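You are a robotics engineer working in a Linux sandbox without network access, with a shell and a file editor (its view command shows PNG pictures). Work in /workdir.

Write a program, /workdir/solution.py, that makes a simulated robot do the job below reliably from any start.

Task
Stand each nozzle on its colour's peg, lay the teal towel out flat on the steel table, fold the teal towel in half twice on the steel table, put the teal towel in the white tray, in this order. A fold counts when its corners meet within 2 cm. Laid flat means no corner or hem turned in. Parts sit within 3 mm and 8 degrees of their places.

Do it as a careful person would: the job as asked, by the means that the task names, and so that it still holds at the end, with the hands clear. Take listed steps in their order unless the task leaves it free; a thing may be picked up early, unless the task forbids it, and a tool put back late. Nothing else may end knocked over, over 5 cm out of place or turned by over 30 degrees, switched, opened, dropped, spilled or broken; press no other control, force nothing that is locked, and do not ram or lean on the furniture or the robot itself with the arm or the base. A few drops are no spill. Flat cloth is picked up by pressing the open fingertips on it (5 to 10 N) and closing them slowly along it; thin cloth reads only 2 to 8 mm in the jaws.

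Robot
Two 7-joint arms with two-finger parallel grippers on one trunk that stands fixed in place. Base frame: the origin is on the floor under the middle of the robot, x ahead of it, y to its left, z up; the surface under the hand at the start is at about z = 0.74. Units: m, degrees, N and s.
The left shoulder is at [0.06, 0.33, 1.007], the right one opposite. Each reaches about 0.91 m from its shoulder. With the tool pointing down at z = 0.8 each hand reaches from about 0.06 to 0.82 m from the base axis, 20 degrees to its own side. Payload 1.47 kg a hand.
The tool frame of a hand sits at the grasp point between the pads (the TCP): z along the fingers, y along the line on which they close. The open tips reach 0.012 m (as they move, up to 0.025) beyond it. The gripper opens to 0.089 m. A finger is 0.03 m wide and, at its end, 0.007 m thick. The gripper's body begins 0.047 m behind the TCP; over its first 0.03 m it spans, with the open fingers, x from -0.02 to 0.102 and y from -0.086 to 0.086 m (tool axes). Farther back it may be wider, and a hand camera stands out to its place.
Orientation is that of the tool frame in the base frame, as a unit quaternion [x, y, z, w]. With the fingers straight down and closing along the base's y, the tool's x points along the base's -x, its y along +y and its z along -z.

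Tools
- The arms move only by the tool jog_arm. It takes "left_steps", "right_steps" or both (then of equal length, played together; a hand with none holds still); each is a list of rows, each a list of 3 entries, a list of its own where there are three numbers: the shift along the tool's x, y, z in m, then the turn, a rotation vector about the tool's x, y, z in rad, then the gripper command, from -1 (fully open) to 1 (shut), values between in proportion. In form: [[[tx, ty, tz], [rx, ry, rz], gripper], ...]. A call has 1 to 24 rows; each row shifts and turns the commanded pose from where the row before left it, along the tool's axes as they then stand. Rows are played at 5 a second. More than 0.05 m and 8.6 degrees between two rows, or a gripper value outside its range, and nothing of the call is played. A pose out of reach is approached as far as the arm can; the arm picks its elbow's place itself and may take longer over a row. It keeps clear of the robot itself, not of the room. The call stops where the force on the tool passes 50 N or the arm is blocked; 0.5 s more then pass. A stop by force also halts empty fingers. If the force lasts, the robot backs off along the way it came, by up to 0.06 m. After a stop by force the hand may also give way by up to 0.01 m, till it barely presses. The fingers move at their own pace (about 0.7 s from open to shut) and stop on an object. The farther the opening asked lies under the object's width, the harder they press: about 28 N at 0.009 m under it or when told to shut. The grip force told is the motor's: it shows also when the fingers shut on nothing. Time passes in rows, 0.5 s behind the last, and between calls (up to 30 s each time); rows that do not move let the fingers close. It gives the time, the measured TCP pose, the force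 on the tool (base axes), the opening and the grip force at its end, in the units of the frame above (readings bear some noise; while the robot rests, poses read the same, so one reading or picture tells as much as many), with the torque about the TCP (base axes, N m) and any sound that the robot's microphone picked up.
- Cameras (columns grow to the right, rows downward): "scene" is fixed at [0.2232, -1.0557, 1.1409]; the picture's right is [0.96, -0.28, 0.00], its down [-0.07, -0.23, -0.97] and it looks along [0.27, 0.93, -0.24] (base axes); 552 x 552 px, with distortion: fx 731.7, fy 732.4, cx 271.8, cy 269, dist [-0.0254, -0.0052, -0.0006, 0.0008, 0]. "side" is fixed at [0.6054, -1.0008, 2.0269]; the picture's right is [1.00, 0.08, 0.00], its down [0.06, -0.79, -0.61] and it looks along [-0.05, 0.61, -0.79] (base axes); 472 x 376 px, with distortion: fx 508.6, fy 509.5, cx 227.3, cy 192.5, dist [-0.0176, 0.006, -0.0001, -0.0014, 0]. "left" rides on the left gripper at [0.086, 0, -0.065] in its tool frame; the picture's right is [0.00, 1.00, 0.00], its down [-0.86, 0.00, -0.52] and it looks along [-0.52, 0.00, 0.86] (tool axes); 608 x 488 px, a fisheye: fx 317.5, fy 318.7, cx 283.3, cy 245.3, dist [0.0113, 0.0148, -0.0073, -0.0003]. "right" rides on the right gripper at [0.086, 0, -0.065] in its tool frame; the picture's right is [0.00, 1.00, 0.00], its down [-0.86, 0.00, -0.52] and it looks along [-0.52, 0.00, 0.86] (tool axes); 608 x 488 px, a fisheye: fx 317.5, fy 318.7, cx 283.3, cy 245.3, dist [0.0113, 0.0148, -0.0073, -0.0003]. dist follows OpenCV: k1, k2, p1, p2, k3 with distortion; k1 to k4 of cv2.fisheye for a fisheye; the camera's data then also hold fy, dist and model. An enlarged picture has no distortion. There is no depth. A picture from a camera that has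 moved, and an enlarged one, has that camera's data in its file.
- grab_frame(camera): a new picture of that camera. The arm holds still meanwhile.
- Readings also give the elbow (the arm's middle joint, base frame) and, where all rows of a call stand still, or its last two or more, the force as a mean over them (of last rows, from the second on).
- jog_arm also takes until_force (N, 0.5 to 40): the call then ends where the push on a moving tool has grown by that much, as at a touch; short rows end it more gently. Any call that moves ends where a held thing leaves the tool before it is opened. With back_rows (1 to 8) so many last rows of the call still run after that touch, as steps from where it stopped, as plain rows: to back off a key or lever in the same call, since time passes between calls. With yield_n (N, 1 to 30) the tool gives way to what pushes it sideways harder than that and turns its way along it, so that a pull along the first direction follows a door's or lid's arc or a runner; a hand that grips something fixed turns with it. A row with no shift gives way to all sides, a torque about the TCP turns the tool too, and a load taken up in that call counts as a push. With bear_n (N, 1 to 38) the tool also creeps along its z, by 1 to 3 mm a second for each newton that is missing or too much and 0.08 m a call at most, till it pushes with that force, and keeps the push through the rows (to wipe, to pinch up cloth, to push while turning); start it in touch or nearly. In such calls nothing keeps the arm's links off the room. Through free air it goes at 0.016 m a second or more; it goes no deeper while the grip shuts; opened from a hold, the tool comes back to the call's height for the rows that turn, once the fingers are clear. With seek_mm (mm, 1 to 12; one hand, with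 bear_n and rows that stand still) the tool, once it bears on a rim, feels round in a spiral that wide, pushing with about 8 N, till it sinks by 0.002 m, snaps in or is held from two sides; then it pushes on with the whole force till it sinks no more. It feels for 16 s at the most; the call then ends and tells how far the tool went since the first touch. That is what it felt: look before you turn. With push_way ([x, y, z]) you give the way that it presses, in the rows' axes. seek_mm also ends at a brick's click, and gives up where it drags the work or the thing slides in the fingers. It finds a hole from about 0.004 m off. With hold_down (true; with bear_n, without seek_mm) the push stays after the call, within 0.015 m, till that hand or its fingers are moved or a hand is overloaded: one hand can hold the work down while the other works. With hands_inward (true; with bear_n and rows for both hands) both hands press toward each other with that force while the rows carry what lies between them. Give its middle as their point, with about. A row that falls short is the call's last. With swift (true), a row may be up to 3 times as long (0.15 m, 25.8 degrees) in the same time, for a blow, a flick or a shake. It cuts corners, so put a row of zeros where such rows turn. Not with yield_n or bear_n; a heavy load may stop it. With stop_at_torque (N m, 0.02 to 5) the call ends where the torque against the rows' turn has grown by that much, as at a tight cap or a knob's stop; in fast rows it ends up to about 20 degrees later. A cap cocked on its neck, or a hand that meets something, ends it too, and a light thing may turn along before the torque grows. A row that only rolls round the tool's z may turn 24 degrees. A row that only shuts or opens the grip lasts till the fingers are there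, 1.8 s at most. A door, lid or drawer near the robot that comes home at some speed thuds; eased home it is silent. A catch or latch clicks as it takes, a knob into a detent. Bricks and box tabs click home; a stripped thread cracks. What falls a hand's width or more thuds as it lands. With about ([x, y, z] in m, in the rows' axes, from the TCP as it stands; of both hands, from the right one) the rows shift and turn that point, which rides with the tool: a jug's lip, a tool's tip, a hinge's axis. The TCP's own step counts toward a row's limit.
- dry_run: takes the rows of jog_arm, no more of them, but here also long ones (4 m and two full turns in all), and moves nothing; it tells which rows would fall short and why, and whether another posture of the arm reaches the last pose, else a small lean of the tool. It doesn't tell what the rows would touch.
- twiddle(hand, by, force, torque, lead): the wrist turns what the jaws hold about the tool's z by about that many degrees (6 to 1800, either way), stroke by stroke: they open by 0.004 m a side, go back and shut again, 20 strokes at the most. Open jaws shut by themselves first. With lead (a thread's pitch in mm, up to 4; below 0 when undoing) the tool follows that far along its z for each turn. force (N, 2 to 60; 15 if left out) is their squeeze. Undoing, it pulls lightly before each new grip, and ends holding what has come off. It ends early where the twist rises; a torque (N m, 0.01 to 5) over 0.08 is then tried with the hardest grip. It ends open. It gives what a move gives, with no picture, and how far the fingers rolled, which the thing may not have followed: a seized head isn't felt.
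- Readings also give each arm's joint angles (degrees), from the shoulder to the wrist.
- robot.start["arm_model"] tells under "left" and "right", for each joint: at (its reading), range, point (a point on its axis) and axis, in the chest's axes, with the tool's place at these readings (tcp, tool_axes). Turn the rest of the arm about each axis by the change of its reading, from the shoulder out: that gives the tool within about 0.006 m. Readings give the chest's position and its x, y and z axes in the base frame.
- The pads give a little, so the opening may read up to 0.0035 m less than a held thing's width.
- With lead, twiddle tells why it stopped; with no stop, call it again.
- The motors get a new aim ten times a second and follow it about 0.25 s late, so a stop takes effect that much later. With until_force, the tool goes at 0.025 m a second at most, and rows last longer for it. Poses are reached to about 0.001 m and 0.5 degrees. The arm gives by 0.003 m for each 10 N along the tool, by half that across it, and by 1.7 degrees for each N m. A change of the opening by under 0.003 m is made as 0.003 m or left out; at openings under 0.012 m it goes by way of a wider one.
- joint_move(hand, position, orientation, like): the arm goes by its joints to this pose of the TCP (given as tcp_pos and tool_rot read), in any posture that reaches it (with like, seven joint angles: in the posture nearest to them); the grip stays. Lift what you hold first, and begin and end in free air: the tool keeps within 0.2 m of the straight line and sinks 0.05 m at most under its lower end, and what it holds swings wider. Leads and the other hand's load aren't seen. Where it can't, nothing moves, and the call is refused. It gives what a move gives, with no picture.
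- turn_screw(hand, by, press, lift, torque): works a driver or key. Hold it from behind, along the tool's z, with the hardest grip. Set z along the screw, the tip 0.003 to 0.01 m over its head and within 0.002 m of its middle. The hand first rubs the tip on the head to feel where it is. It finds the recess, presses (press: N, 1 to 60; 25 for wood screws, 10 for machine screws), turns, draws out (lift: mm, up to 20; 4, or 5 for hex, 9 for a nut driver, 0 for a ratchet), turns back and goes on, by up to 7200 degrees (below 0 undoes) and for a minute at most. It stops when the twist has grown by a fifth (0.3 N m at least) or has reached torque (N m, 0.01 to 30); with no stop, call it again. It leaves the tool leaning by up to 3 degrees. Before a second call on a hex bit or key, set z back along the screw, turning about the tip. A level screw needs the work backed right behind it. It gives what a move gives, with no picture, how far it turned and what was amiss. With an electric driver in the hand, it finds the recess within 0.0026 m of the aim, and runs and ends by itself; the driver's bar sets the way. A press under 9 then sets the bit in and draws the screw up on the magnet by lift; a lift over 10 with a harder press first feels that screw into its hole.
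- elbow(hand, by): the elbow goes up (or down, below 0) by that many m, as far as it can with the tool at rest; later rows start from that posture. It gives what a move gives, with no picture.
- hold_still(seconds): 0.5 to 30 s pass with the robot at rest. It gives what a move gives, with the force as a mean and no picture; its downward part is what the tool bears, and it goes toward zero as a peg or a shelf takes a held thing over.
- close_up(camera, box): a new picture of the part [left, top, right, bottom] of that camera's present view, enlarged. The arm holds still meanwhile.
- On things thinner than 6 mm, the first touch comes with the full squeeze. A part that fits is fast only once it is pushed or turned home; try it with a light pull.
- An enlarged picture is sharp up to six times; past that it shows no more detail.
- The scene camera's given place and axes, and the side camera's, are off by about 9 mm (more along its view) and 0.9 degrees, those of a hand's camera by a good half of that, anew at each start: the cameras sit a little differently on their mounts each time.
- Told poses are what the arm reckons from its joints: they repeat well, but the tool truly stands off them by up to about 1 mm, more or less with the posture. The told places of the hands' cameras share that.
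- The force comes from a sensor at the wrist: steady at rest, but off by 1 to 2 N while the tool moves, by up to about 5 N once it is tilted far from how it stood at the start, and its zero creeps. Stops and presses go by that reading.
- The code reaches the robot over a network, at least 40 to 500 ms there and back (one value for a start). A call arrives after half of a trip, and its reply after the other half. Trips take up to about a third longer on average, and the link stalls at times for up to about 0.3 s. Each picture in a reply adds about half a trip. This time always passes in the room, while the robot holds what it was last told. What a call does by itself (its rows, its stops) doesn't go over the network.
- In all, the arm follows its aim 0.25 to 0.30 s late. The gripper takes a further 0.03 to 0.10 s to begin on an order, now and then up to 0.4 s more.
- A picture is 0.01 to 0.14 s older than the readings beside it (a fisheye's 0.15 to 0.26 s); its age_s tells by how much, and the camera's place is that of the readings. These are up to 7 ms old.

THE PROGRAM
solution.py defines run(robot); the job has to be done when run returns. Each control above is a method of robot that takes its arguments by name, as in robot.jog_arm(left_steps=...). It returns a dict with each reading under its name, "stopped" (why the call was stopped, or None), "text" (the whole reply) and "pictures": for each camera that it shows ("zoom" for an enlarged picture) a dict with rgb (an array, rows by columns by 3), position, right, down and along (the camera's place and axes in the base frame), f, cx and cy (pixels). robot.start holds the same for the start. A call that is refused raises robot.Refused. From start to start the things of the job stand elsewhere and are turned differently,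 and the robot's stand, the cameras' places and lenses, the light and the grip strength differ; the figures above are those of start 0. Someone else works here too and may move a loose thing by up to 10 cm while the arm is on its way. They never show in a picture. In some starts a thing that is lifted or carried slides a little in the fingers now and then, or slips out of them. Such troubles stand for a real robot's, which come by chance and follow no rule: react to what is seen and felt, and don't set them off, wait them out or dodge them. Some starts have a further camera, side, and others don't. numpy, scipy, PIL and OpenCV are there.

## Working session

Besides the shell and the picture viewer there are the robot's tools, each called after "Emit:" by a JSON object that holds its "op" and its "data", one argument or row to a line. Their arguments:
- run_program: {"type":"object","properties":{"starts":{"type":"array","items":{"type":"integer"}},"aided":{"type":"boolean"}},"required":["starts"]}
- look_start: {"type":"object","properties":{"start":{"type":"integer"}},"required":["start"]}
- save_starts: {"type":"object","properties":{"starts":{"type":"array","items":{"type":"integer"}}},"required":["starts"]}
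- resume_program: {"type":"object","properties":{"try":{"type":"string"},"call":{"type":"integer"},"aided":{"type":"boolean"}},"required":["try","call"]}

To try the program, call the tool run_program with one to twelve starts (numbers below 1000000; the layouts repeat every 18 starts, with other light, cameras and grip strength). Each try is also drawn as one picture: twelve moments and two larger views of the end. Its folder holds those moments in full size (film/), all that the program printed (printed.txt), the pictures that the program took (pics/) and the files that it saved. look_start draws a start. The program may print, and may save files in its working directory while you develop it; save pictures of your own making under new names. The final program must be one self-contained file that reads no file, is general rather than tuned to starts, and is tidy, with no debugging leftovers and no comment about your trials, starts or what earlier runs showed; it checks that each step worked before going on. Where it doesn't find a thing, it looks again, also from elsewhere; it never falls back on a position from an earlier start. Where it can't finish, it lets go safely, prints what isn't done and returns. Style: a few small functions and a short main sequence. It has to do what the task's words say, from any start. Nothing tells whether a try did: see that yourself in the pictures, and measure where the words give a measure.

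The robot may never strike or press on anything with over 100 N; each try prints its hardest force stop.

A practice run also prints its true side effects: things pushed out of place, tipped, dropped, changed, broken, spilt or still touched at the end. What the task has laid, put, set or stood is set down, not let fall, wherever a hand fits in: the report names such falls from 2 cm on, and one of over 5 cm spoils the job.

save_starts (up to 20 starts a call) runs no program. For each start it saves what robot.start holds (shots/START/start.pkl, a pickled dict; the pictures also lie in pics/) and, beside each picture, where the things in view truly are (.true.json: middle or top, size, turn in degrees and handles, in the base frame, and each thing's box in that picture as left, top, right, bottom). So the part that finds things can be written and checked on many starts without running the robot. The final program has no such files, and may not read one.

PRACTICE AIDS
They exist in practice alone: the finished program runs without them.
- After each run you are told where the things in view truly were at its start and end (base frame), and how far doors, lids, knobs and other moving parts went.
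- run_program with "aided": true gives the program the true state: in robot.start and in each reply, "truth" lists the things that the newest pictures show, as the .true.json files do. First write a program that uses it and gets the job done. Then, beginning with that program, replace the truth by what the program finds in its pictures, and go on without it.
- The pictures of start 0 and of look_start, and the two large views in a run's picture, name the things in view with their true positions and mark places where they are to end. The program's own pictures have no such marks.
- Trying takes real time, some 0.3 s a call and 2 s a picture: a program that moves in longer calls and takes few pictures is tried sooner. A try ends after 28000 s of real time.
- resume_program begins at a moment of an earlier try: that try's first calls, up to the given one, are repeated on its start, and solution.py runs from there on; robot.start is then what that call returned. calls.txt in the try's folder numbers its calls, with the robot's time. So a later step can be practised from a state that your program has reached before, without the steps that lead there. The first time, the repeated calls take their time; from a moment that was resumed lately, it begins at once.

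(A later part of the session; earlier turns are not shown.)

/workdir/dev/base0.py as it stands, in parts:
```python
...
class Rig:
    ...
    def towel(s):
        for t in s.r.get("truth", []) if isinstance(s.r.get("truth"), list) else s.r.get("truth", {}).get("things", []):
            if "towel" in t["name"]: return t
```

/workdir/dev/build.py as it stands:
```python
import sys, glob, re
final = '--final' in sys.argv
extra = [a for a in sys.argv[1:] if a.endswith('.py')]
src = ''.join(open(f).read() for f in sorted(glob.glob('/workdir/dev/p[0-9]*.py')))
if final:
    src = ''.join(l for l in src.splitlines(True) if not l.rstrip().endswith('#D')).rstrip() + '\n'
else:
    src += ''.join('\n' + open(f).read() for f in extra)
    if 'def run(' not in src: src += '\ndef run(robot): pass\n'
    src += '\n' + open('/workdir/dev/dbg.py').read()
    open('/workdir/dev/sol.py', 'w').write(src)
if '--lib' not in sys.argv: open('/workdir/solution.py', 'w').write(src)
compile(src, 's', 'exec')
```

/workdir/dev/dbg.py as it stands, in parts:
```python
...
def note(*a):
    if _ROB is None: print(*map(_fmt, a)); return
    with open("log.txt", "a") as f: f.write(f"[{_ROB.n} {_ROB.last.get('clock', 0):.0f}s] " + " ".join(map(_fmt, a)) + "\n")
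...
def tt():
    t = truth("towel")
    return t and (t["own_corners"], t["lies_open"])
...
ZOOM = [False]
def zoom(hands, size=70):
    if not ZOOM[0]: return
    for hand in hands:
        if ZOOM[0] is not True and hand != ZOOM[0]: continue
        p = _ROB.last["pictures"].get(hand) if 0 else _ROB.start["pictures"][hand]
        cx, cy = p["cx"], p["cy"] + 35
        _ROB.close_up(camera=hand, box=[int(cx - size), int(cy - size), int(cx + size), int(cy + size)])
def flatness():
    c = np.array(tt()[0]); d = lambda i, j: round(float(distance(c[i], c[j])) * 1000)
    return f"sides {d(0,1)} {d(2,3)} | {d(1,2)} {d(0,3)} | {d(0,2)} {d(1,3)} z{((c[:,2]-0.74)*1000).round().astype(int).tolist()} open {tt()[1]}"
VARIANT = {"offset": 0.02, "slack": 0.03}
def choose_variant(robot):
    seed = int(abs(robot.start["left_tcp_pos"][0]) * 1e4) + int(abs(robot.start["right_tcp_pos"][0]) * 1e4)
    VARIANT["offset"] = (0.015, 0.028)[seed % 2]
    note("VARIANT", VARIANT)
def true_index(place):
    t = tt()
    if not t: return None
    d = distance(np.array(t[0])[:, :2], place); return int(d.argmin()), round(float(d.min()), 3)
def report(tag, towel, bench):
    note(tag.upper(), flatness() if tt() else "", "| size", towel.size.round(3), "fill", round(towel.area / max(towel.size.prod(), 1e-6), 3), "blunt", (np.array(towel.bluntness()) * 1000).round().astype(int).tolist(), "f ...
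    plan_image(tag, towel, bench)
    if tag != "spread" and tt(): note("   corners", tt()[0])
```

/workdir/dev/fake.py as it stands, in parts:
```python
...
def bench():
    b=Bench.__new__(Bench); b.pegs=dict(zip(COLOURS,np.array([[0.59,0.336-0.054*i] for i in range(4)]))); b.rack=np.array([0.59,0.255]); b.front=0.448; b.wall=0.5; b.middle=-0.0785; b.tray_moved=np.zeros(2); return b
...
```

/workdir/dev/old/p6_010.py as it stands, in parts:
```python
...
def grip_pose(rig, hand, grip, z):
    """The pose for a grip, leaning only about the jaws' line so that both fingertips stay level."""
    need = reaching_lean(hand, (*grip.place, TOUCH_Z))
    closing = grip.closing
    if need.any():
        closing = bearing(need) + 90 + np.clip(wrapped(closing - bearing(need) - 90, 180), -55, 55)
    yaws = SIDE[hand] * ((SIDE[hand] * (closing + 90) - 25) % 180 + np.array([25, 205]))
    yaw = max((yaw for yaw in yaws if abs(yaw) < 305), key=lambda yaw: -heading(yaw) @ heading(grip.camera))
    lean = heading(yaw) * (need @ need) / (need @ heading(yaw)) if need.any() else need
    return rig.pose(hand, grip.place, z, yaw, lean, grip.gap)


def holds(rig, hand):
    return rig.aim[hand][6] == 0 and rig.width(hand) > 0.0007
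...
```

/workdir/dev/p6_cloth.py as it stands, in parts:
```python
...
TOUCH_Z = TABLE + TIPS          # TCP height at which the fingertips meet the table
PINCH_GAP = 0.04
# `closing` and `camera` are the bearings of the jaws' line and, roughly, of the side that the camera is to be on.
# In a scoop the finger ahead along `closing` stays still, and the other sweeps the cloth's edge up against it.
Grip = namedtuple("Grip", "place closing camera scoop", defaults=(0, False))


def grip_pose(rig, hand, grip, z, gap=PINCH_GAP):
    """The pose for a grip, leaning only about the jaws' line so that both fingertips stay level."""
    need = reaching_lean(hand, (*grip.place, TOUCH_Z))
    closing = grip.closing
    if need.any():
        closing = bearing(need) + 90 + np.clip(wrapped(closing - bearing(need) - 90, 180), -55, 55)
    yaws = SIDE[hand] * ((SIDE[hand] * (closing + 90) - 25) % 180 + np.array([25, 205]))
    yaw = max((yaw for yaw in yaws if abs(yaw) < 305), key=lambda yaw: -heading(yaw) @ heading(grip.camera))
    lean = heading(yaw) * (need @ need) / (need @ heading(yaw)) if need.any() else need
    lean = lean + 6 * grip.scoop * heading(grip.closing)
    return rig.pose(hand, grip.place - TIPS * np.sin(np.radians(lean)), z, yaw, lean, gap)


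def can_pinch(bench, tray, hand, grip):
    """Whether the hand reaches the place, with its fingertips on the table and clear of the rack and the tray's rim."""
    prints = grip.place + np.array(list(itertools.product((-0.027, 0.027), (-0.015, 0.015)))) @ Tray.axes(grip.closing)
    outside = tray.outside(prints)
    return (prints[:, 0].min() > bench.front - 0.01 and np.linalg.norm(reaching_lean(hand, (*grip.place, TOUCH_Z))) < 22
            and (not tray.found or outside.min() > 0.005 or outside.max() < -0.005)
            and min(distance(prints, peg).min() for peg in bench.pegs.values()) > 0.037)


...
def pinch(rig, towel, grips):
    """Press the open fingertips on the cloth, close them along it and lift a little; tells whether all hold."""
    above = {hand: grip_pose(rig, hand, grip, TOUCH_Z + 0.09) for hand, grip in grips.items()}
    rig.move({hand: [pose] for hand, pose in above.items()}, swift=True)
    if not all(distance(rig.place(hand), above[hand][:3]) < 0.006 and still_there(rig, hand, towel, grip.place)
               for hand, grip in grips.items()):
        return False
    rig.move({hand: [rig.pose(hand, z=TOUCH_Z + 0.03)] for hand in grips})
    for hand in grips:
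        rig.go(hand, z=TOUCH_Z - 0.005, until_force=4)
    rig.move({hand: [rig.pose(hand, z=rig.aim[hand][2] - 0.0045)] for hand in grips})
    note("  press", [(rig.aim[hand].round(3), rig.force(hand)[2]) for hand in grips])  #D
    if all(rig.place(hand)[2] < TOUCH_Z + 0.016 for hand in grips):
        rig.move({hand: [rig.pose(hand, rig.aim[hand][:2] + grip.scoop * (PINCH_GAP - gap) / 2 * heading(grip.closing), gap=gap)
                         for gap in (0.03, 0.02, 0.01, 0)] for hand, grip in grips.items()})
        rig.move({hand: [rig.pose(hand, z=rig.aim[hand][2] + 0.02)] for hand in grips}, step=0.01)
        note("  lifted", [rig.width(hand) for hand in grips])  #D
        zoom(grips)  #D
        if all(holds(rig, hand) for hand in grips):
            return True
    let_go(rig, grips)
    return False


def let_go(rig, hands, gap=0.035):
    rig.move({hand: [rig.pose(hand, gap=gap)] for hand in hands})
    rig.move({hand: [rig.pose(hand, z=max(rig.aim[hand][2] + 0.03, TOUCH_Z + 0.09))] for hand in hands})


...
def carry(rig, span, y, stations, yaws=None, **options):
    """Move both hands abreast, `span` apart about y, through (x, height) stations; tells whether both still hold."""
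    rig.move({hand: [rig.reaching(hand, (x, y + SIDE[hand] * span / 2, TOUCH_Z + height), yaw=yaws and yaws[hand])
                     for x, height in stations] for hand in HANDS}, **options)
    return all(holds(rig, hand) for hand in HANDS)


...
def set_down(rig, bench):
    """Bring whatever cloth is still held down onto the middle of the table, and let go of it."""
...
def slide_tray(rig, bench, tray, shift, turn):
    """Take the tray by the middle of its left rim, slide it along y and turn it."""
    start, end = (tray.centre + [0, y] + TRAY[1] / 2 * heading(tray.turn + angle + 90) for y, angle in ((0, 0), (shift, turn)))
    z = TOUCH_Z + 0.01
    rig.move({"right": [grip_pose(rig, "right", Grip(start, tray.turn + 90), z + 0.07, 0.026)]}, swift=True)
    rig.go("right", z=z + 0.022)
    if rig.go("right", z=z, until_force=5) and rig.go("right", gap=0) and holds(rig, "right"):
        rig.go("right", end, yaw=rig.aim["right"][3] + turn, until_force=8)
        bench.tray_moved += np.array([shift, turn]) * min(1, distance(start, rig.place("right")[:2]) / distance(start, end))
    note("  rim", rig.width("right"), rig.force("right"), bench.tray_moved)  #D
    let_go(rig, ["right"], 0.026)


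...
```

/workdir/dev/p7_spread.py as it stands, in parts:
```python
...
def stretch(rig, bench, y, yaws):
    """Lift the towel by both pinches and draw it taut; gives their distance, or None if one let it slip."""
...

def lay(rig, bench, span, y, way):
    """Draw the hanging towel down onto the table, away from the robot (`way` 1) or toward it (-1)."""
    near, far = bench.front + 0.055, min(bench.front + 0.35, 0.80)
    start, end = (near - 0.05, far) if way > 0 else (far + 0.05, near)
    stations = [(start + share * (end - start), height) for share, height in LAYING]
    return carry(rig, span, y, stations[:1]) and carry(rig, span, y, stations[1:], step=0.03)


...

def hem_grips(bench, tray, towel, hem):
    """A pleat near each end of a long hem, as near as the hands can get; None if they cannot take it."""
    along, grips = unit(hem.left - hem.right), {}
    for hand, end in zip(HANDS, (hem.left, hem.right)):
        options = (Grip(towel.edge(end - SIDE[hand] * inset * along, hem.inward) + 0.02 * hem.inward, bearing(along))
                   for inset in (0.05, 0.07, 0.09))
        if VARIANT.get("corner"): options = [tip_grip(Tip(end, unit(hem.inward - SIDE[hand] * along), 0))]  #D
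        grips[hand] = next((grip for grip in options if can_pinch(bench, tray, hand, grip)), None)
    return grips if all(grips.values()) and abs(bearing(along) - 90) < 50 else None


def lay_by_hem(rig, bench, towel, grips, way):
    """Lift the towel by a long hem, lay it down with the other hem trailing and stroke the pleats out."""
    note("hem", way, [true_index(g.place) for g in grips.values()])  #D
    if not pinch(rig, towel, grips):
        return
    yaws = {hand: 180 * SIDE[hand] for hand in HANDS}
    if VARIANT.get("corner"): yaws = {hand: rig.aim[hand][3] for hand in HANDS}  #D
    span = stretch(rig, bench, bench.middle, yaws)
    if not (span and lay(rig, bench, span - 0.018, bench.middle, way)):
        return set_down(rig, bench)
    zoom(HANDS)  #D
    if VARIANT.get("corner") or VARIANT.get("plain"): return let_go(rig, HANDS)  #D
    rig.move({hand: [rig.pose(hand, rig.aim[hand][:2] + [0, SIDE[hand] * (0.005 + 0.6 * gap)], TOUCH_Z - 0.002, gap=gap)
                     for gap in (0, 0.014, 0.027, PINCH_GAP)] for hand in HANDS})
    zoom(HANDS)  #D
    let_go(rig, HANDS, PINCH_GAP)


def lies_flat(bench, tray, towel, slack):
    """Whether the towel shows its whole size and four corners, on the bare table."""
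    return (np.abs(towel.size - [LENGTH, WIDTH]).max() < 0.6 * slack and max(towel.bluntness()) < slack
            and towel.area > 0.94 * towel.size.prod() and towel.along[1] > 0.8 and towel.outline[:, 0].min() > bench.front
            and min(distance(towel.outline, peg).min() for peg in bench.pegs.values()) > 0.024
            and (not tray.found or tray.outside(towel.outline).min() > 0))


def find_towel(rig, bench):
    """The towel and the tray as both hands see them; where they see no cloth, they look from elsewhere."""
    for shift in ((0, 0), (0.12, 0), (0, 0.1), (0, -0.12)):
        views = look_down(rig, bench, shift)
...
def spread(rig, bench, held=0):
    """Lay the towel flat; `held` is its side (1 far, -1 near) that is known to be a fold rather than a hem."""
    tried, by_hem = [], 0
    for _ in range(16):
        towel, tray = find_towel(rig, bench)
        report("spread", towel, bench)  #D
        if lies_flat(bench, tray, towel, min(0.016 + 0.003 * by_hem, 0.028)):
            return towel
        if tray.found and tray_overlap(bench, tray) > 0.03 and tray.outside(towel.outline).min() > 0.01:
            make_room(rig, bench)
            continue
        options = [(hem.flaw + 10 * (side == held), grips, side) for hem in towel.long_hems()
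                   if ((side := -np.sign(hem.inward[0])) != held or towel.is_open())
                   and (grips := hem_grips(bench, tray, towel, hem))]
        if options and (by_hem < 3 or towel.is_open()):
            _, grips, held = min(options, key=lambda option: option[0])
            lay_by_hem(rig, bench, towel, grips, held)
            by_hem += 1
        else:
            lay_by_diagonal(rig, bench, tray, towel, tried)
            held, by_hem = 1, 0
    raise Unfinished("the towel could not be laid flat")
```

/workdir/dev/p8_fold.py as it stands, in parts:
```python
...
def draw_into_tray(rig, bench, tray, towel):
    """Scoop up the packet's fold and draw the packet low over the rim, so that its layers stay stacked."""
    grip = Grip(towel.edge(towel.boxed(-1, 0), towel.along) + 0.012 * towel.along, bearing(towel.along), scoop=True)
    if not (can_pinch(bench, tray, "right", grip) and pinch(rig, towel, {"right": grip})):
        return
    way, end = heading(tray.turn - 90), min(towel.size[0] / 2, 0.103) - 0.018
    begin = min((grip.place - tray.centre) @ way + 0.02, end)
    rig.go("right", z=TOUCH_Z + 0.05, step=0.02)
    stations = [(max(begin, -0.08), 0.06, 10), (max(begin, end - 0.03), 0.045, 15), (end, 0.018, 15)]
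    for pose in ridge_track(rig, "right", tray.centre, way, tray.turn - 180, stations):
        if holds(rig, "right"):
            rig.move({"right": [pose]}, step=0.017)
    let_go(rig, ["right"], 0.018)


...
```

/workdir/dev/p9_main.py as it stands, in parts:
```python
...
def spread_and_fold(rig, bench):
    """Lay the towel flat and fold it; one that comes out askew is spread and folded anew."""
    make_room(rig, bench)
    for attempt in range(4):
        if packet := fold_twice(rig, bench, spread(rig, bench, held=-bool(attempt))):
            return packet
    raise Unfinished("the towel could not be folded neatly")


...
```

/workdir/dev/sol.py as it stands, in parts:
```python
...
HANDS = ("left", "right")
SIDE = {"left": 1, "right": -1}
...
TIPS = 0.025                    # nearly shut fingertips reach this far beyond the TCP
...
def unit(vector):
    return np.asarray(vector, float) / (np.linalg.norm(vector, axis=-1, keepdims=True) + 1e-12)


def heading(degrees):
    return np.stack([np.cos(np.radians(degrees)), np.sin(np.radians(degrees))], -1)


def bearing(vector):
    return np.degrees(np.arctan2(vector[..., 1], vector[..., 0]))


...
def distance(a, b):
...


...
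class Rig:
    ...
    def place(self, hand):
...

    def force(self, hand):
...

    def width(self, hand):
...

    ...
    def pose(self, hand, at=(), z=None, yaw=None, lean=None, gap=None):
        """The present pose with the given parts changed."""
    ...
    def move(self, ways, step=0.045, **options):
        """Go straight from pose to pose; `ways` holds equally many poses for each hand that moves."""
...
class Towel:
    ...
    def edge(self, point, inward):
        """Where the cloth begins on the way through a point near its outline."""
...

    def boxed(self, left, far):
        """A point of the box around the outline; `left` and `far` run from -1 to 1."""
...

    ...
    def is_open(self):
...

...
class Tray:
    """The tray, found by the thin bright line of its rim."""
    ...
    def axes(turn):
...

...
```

View /workdir/runs/018_start48/film.png

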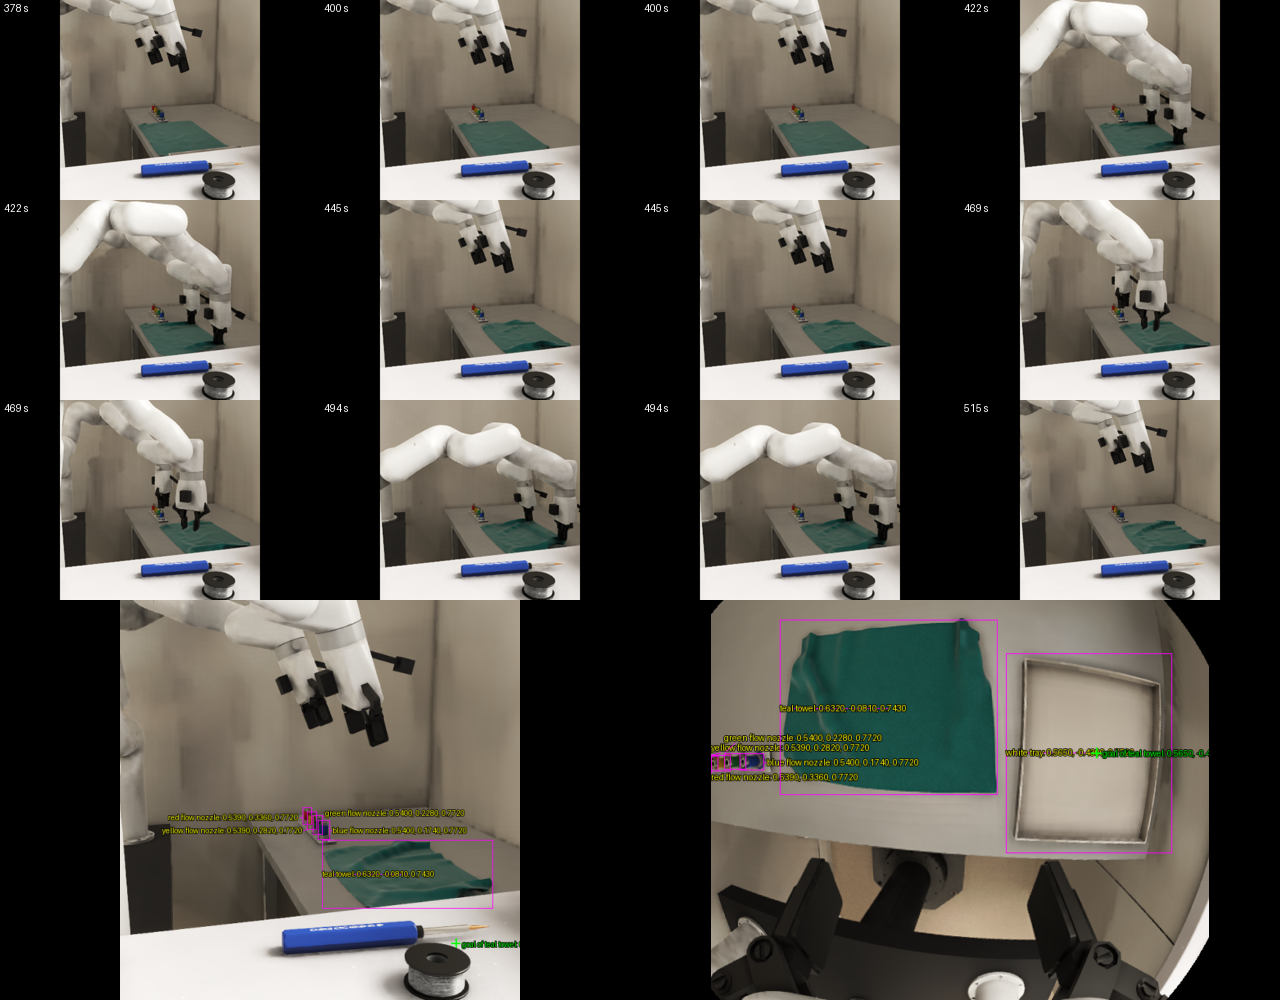

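```bash
cd /workdir/dev && python3 - <<'EOF'
import re
s=open('p6_cloth.py').read()
s=s.replace('''PINCH_GAP = 0.04
# `closing` and `camera` are the bearings of the jaws' line and, roughly, of the side that the camera is to be on.
# In a scoop the finger ahead along `closing` stays still, and the other sweeps the cloth's edge up against it.
Grip = namedtuple("Grip", "place closing camera scoop", defaults=(0, False))


def grip_pose(rig, hand, grip, z, gap=PINCH_GAP):''','''# `closing` and `camera` are the bearings of the jaws' line and, roughly, of the side that the camera is to be on.
# The hand moves by `drift` while the jaws close from `gap`. In a scoop it leans, to get under the cloth's edge.
Grip = namedtuple("Grip", "place closing camera gap drift scoop", defaults=(0, 0.04, np.zeros(2), False))


def grip_pose(rig, hand, grip, z):''')
s=s.replace("z, yaw, lean, gap)\n\n\ndef can_pinch","z, yaw, lean, grip.gap)\n\n\ndef can_pinch")
s=s.replace("itertools.product((-0.027, 0.027), (-0.015, 0.015)))) @ Tray.axes(grip.closing)","itertools.product((-1, 1), repeat=2))) * (grip.gap / 2 + 0.007, 0.015) @ Tray.axes(grip.closing)")
s=s.replace('''        rig.move({hand: [rig.pose(hand, rig.aim[hand][:2] + grip.scoop * (PINCH_GAP - gap) / 2 * heading(grip.closing), gap=gap)
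                         for gap in (0.03, 0.02, 0.01, 0)] for hand, grip in grips.items()})
''','''        rig.move({hand: [rig.pose(hand, rig.place(hand)[:2] * 0 + rig.aim[hand][:2] + share * grip.drift, rig.aim[hand][2] - 0.001 * share, gap=(1 - share) * grip.gap)
                         for share in (*np.linspace(0, 1, 8)[1:], 1)] for hand, grip in grips.items()})
        note("  closed", [(rig.width(hand), rig.force(hand)) for hand in grips])  #D
'''.replace("rig.place(hand)[:2] * 0 + ",""))
s=s.replace("Grip(start, tray.turn + 90), z + 0.07, 0.026)","Grip(start, tray.turn + 90, gap=0.026), z + 0.07)")
open('p6_cloth.py','w').write(s)

s=open('p8_fold.py').read()
s=s.replace("bearing(towel.along), scoop=True)","bearing(towel.along),\n                drift=0.02 * towel.along, scoop=True)")
open('p8_fold.py','w').write(s)

s=open('p7_spread.py').read()
a=s.index('def hem_grips'); b=s.index('def lies_flat')
s=s[:a]+'''def hem_grips(bench, tray, towel, hem):
    """A pleat at each end of a long hem, as near as the hands can get; None if they cannot take it."""
    along, grips = unit(hem.left - hem.right), {}
    kind, gap, inset = VARIANT["hem"]
    for hand, end in zip(HANDS, (hem.left, hem.right)):
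        inward = -SIDE[hand] * along
        if kind == "bisector":
            diagonal = unit(hem.inward + inward)
            tip = towel.edge(end, diagonal)
            blunt = max(0, (tip - end) @ diagonal)
            options = (Grip(end + max(inset + more, blunt + 0.012) * diagonal, bearing(diagonal) + 90, -20 * SIDE[hand], gap, 0.36 * gap * inward) for more in (0, 0.015, 0.03))
        else:
            side = towel.edge(end + 0.018 * hem.inward, inward)
            options = (Grip(towel.edge(side - 0.018 * hem.inward + (inset + more) * inward, hem.inward) + 0.014 * hem.inward, bearing(along), 0, gap, 0.5 * gap * inward) for more in (0, 0.015, 0.03))
        grips[hand] = next((grip for grip in options if can_pinch(bench, tray, hand, grip)), None)
    return grips if all(grips.values()) and abs(bearing(along) - 90) < 50 else None


def lay_by_hem(rig, bench, towel, grips, way):
    """Lift the towel by a long hem, lay it down with the other hem trailing and stroke the pleats out."""
    note("hem", way, [true_index(g.place) for g in grips.values()], VARIANT["edge"])  #D
    if not pinch(rig, towel, grips):
        return
    turn = 90 - bearing(grips["right"].drift)
    yaws = {hand: SIDE[hand] * np.clip(SIDE[hand] * (rig.aim[hand][3] + turn), 30, 305) for hand in HANDS}
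    span = stretch(rig, bench, bench.middle, yaws)
    if not (span and lay(rig, bench, span - 0.014, bench.middle, way, VARIANT["edge"])):
        return set_down(rig, bench)
    zoom(HANDS)  #D
    strokes = {}
    for hand, grip in grips.items():
        start, travel = rig.aim[hand][:2] + TIPS * np.sin(np.radians(rig.aim[hand][4:6])), 0.004 + np.linalg.norm(grip.drift)
        strokes[hand] = [grip_pose(rig, hand, Grip(start + [0, SIDE[hand] * share * travel], yaws[hand] + 90, yaws[hand] + 180,
                                                   share * grip.gap), TOUCH_Z - 0.002) for share in np.linspace(0, 1, 6)]
    rig.move(strokes)
    note("  stroked", [(rig.aim[hand], rig.force(hand)) for hand in HANDS])  #D
    zoom(HANDS)  #D
    let_go(rig, HANDS, grips["left"].gap)


'''+s[b:]
s=s.replace('''def lay(rig, bench, span, y, way):''','''def lay(rig, bench, span, y, way, edge=False):''')
s=s.replace('''    return carry(rig, span, y, stations[:1]) and''','''    if edge and way > 0:
        stations = [(bench.front + x, height) for x, height in ((-0.04, 0.33), (-0.04, 0.13), (0.05, 0.07), (0.27, 0.025), (0.3, 0.005))]
    return carry(rig, span, y, stations[:1]) and''')
s=s.replace('''        if lies_flat(bench, tray, towel, min(0.016 + 0.003 * by_hem, 0.028)):
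            return towel
''','''        lays = VARIANT["lays"] = VARIANT.get("lays", 0) + towel.is_open()  #D
        VARIANT["edge"] = (lays // 2 + VARIANT["seed"]) % 2  #D
        if lays >= 5 and towel.is_open() or lays >= 3 and lies_flat(bench, tray, towel, 0.016):  #D
            return towel
''')
s=s.replace("for _ in range(16):\n        towel, tray = find_towel","for _ in range(11):\n        towel, tray = find_towel")
open('p7_spread.py','w').write(s)

s=open('p9_main.py').read()
s=s.replace("for attempt in range(4):","for attempt in range(1):")
open('p9_main.py','w').write(s)

s=open('dbg.py').read()
s=s.replace('''    VARIANT["offset"] = (0.015, 0.028)[seed % 2]
''','''    seed = VARIANT["seed"] = ticket()
    VARIANT["offset"] = (0.015, 0.028)[seed % 2]
    VARIANT["hem"] = (("bisector", 0.04, 0.032), ("pleat", 0.03, 0.027), ("bisector", 0.028, 0.025))[seed % 3]
    ZOOM[0] = "left"
''')
s=s.replace('def choose_variant','''def ticket():
    import os
    os.makedirs("/tmp/tickets", exist_ok=True)
    for n in range(1000):
        try: os.mkdir(f"/tmp/tickets/{n}"); return n
        except FileExistsError: pass
def corner_errors(towel):
    c = np.array(tt()[0]); out = []
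    for left, far in ((1, 1), (-1, 1), (1, -1), (-1, -1)):
        d = distance(c[:, :2], towel.boxed(left, far)); i = d.argmin()
        out.append(f"{d[i]*1000:.0f}^{(c[i,2]-0.74)*1000:.0f}")
    return "err " + " ".join(out)
def choose_variant''')
s=s.replace('''flatness() if tt() else "", "| size"''','''flatness() if tt() else "", corner_errors(towel) if tt() and towel.is_open() else "", "| size"''')
s=s.replace('VARIANT = {"offset": 0.02, "slack": 0.03}','VARIANT = {"offset": 0.02, "slack": 0.03, "hem": ("bisector", 0.04, 0.032), "edge": 0, "seed": 0}')
open('dbg.py','w').write(s)
s=open('sm.py').read()
s=s.replace("""elif w[0]=='hem': out+=f" HEM{w[1][:-1]}{' flip' if w[2]=='True' else ''} {w[3]} {w[4]}\"""","""elif w[0]=='hem': out+=f" HEM{w[1].rstrip('.')} {w[2].replace('0.0','.0')} {' '.join(w[3:])}\"""")
open('sm.py','w').write(s)
EOF
grep -n PINCH_GAP p*.py; rm -rf /tmp/tickets; python3 build.py --lib && for i in 1 2 3; do python3 fake.py "[heap,heap,heap,heap,heap,tri,flat,flat,flat,strip,packet]" 100 | grep -v -e closed -e rim -e tray| cut -c1-200 | tail -12; done
```

```text
[116 0s]   stroked [[[0.7961,0.1431,0.763,216.7066,20.093,14.9804,0.04],[0.0,0.0,0.0]],[[0.7974,-0.3037,0.763,-225.0002,10.308,-10
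[122 0s] SPREAD   | size [0.386,0.27] fill 1.002 blunt [3,3,2,2] flaws [8,7,6,8]
[122 0s] hem -1. [None,None] 1
[135 0s] taut 0.437 [0.0,0.0,0.0] [0.0,0.0,0.0] 0.002 0.002
[139 0s]   stroked [[[0.503,0.1514,0.763,135.0,0.0,-0.0,0.04],[0.0,0.0,0.0]],[[0.503,-0.3084,0.763,-134.9999,0.0,0.0,0.04],[0.0,0.
[145 0s] SPREAD   | size [0.386,0.27] fill 1.002 blunt [3,3,2,2] flaws [8,7,6,8]
[162 0s] FOLD1   | size [0.384,0.134] fill 1.014 blunt [0,2,0,2] flaws [8,9,6,7]
[177 0s] FOLD2   | size [0.19,0.134] fill 1.015 blunt [0,2,2,2] flaws [7,7,6,8]
[210 0s] END   | size [0.192,0.136] fill 0.979 blunt [14,2,2,0] flaws [7,5,5,12]
[229 0s] END   | size [0.192,0.136] fill 0.979 blunt [14,2,2,0] flaws [7,5,4,11]
[248 0s] END   | size [0.192,0.136] fill 0.979 blunt [14,2,2,0] flaws [7,5,5,12]
[267 0s] END   | size [0.192,0.136] fill 0.979 blunt [14,2,2,0] flaws [7,5,5,12]
[116 0s]   stroked [[[0.7483,0.1506,0.763,180.0,3.0998,0.0,0.03],[0.0,0.0,0.0]],[[0.748,-0.3081,0.763,-180.0,0.0,0.0,0.03],[0.0,0.
[122 0s] SPREAD   | size [0.386,0.27] fill 1.002 blunt [3,3,2,2] flaws [8,7,6,8]
[122 0s] hem -1. [None,None] 0
[135 0s] taut 0.4352 [0.0,0.0,0.0] [0.0,0.0,0.0] 0.002 0.002
[139 0s]   stroked [[[0.503,0.1511,0.763,180.0,0.0,-0.0,0.03],[0.0,0.0,0.0]],[[0.503,-0.3081,0.763,-180.0,0.0,0.0,0.03],[0.0,0.0,0
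[145 0s] SPREAD   | size [0.386,0.27] fill 1.002 blunt [3,3,2,2] flaws [8,7,6,7]
[162 0s] FOLD1   | size [0.384,0.134] fill 1.014 blunt [0,2,0,2] flaws [8,9,6,7]
[177 0s] FOLD2   | size [0.19,0.134] fill 1.015 blunt [0,2,2,2] flaws [7,7,6,8]
[210 0s] END   | size [0.192,0.136] fill 0.979 blunt [14,2,2,0] flaws [7,5,5,12]
[229 0s] END   | size [0.192,0.136] fill 0.979 blunt [14,2,2,0] flaws [7,5,4,10]
[248 0s] END   | size [0.192,0.136] fill 0.979 blunt [14,2,2,0] flaws [7,5,5,12]
[267 0s] END   | size [0.192,0.136] fill 0.979 blunt [14,2,2,0] flaws [7,5,5,12]
[116 0s]   stroked [[[0.7955,0.1397,0.763,217.214,21.5306,16.3509,0.028],[0.0,0.0,0.0]],[[0.7974,-0.3008,0.763,-225.0001,10.3495,-
[122 0s] SPREAD   | size [0.386,0.27] fill 1.002 blunt [3,3,2,2] flaws [8,7,6,8]
[122 0s] hem -1. [None,None] 1
[135 0s] taut 0.47 [0.0,0.0,0.0] [0.0,0.0,0.0] 0.002 0.002
[139 0s]   stroked [[[0.503,0.1636,0.763,134.9999,0.0,-0.0,0.028],[0.0,0.0,0.0]],[[0.503,-0.3206,0.763,-134.9999,0.0,0.0,0.028],[0
[145 0s] SPREAD   | size [0.386,0.27] fill 1.002 blunt [3,3,2,2] flaws [8,7,6,7]
[162 0s] FOLD1   | size [0.384,0.134] fill 1.014 blunt [0,2,0,2] flaws [8,9,6,7]
[177 0s] FOLD2   | size [0.19,0.134] fill 1.015 blunt [0,2,2,2] flaws [7,7,6,8]
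[210 0s] END   | size [0.192,0.136] fill 0.979 blunt [14,2,2,0] flaws [7,5,5,12]
[229 0s] END   | size [0.192,0.136] fill 0.979 blunt [14,2,2,0] flaws [7,5,5,12]
[248 0s] END   | size [0.192,0.136] fill 0.979 blunt [14,2,2,0] flaws [7,5,5,12]
[267 0s] END   | size [0.192,0.136] fill 0.979 blunt [14,2,2,0] flaws [7,5,5,12]
```

```bash
cd /workdir/dev && sed -i 's/near, far = bench.front + 0.055, min(bench.front + 0.35, 0.80)/near, far = bench.front + 0.05, bench.front + 0.305/; s/start, end = (near - 0.05, far) if way > 0 else (far + 0.05, near)/start, end = (near - 0.08, far) if way > 0 else (far + 0.06, near)/' p7_spread.py && rm -rf /tmp/tickets && python3 build.py
```

```text
(no output)
```

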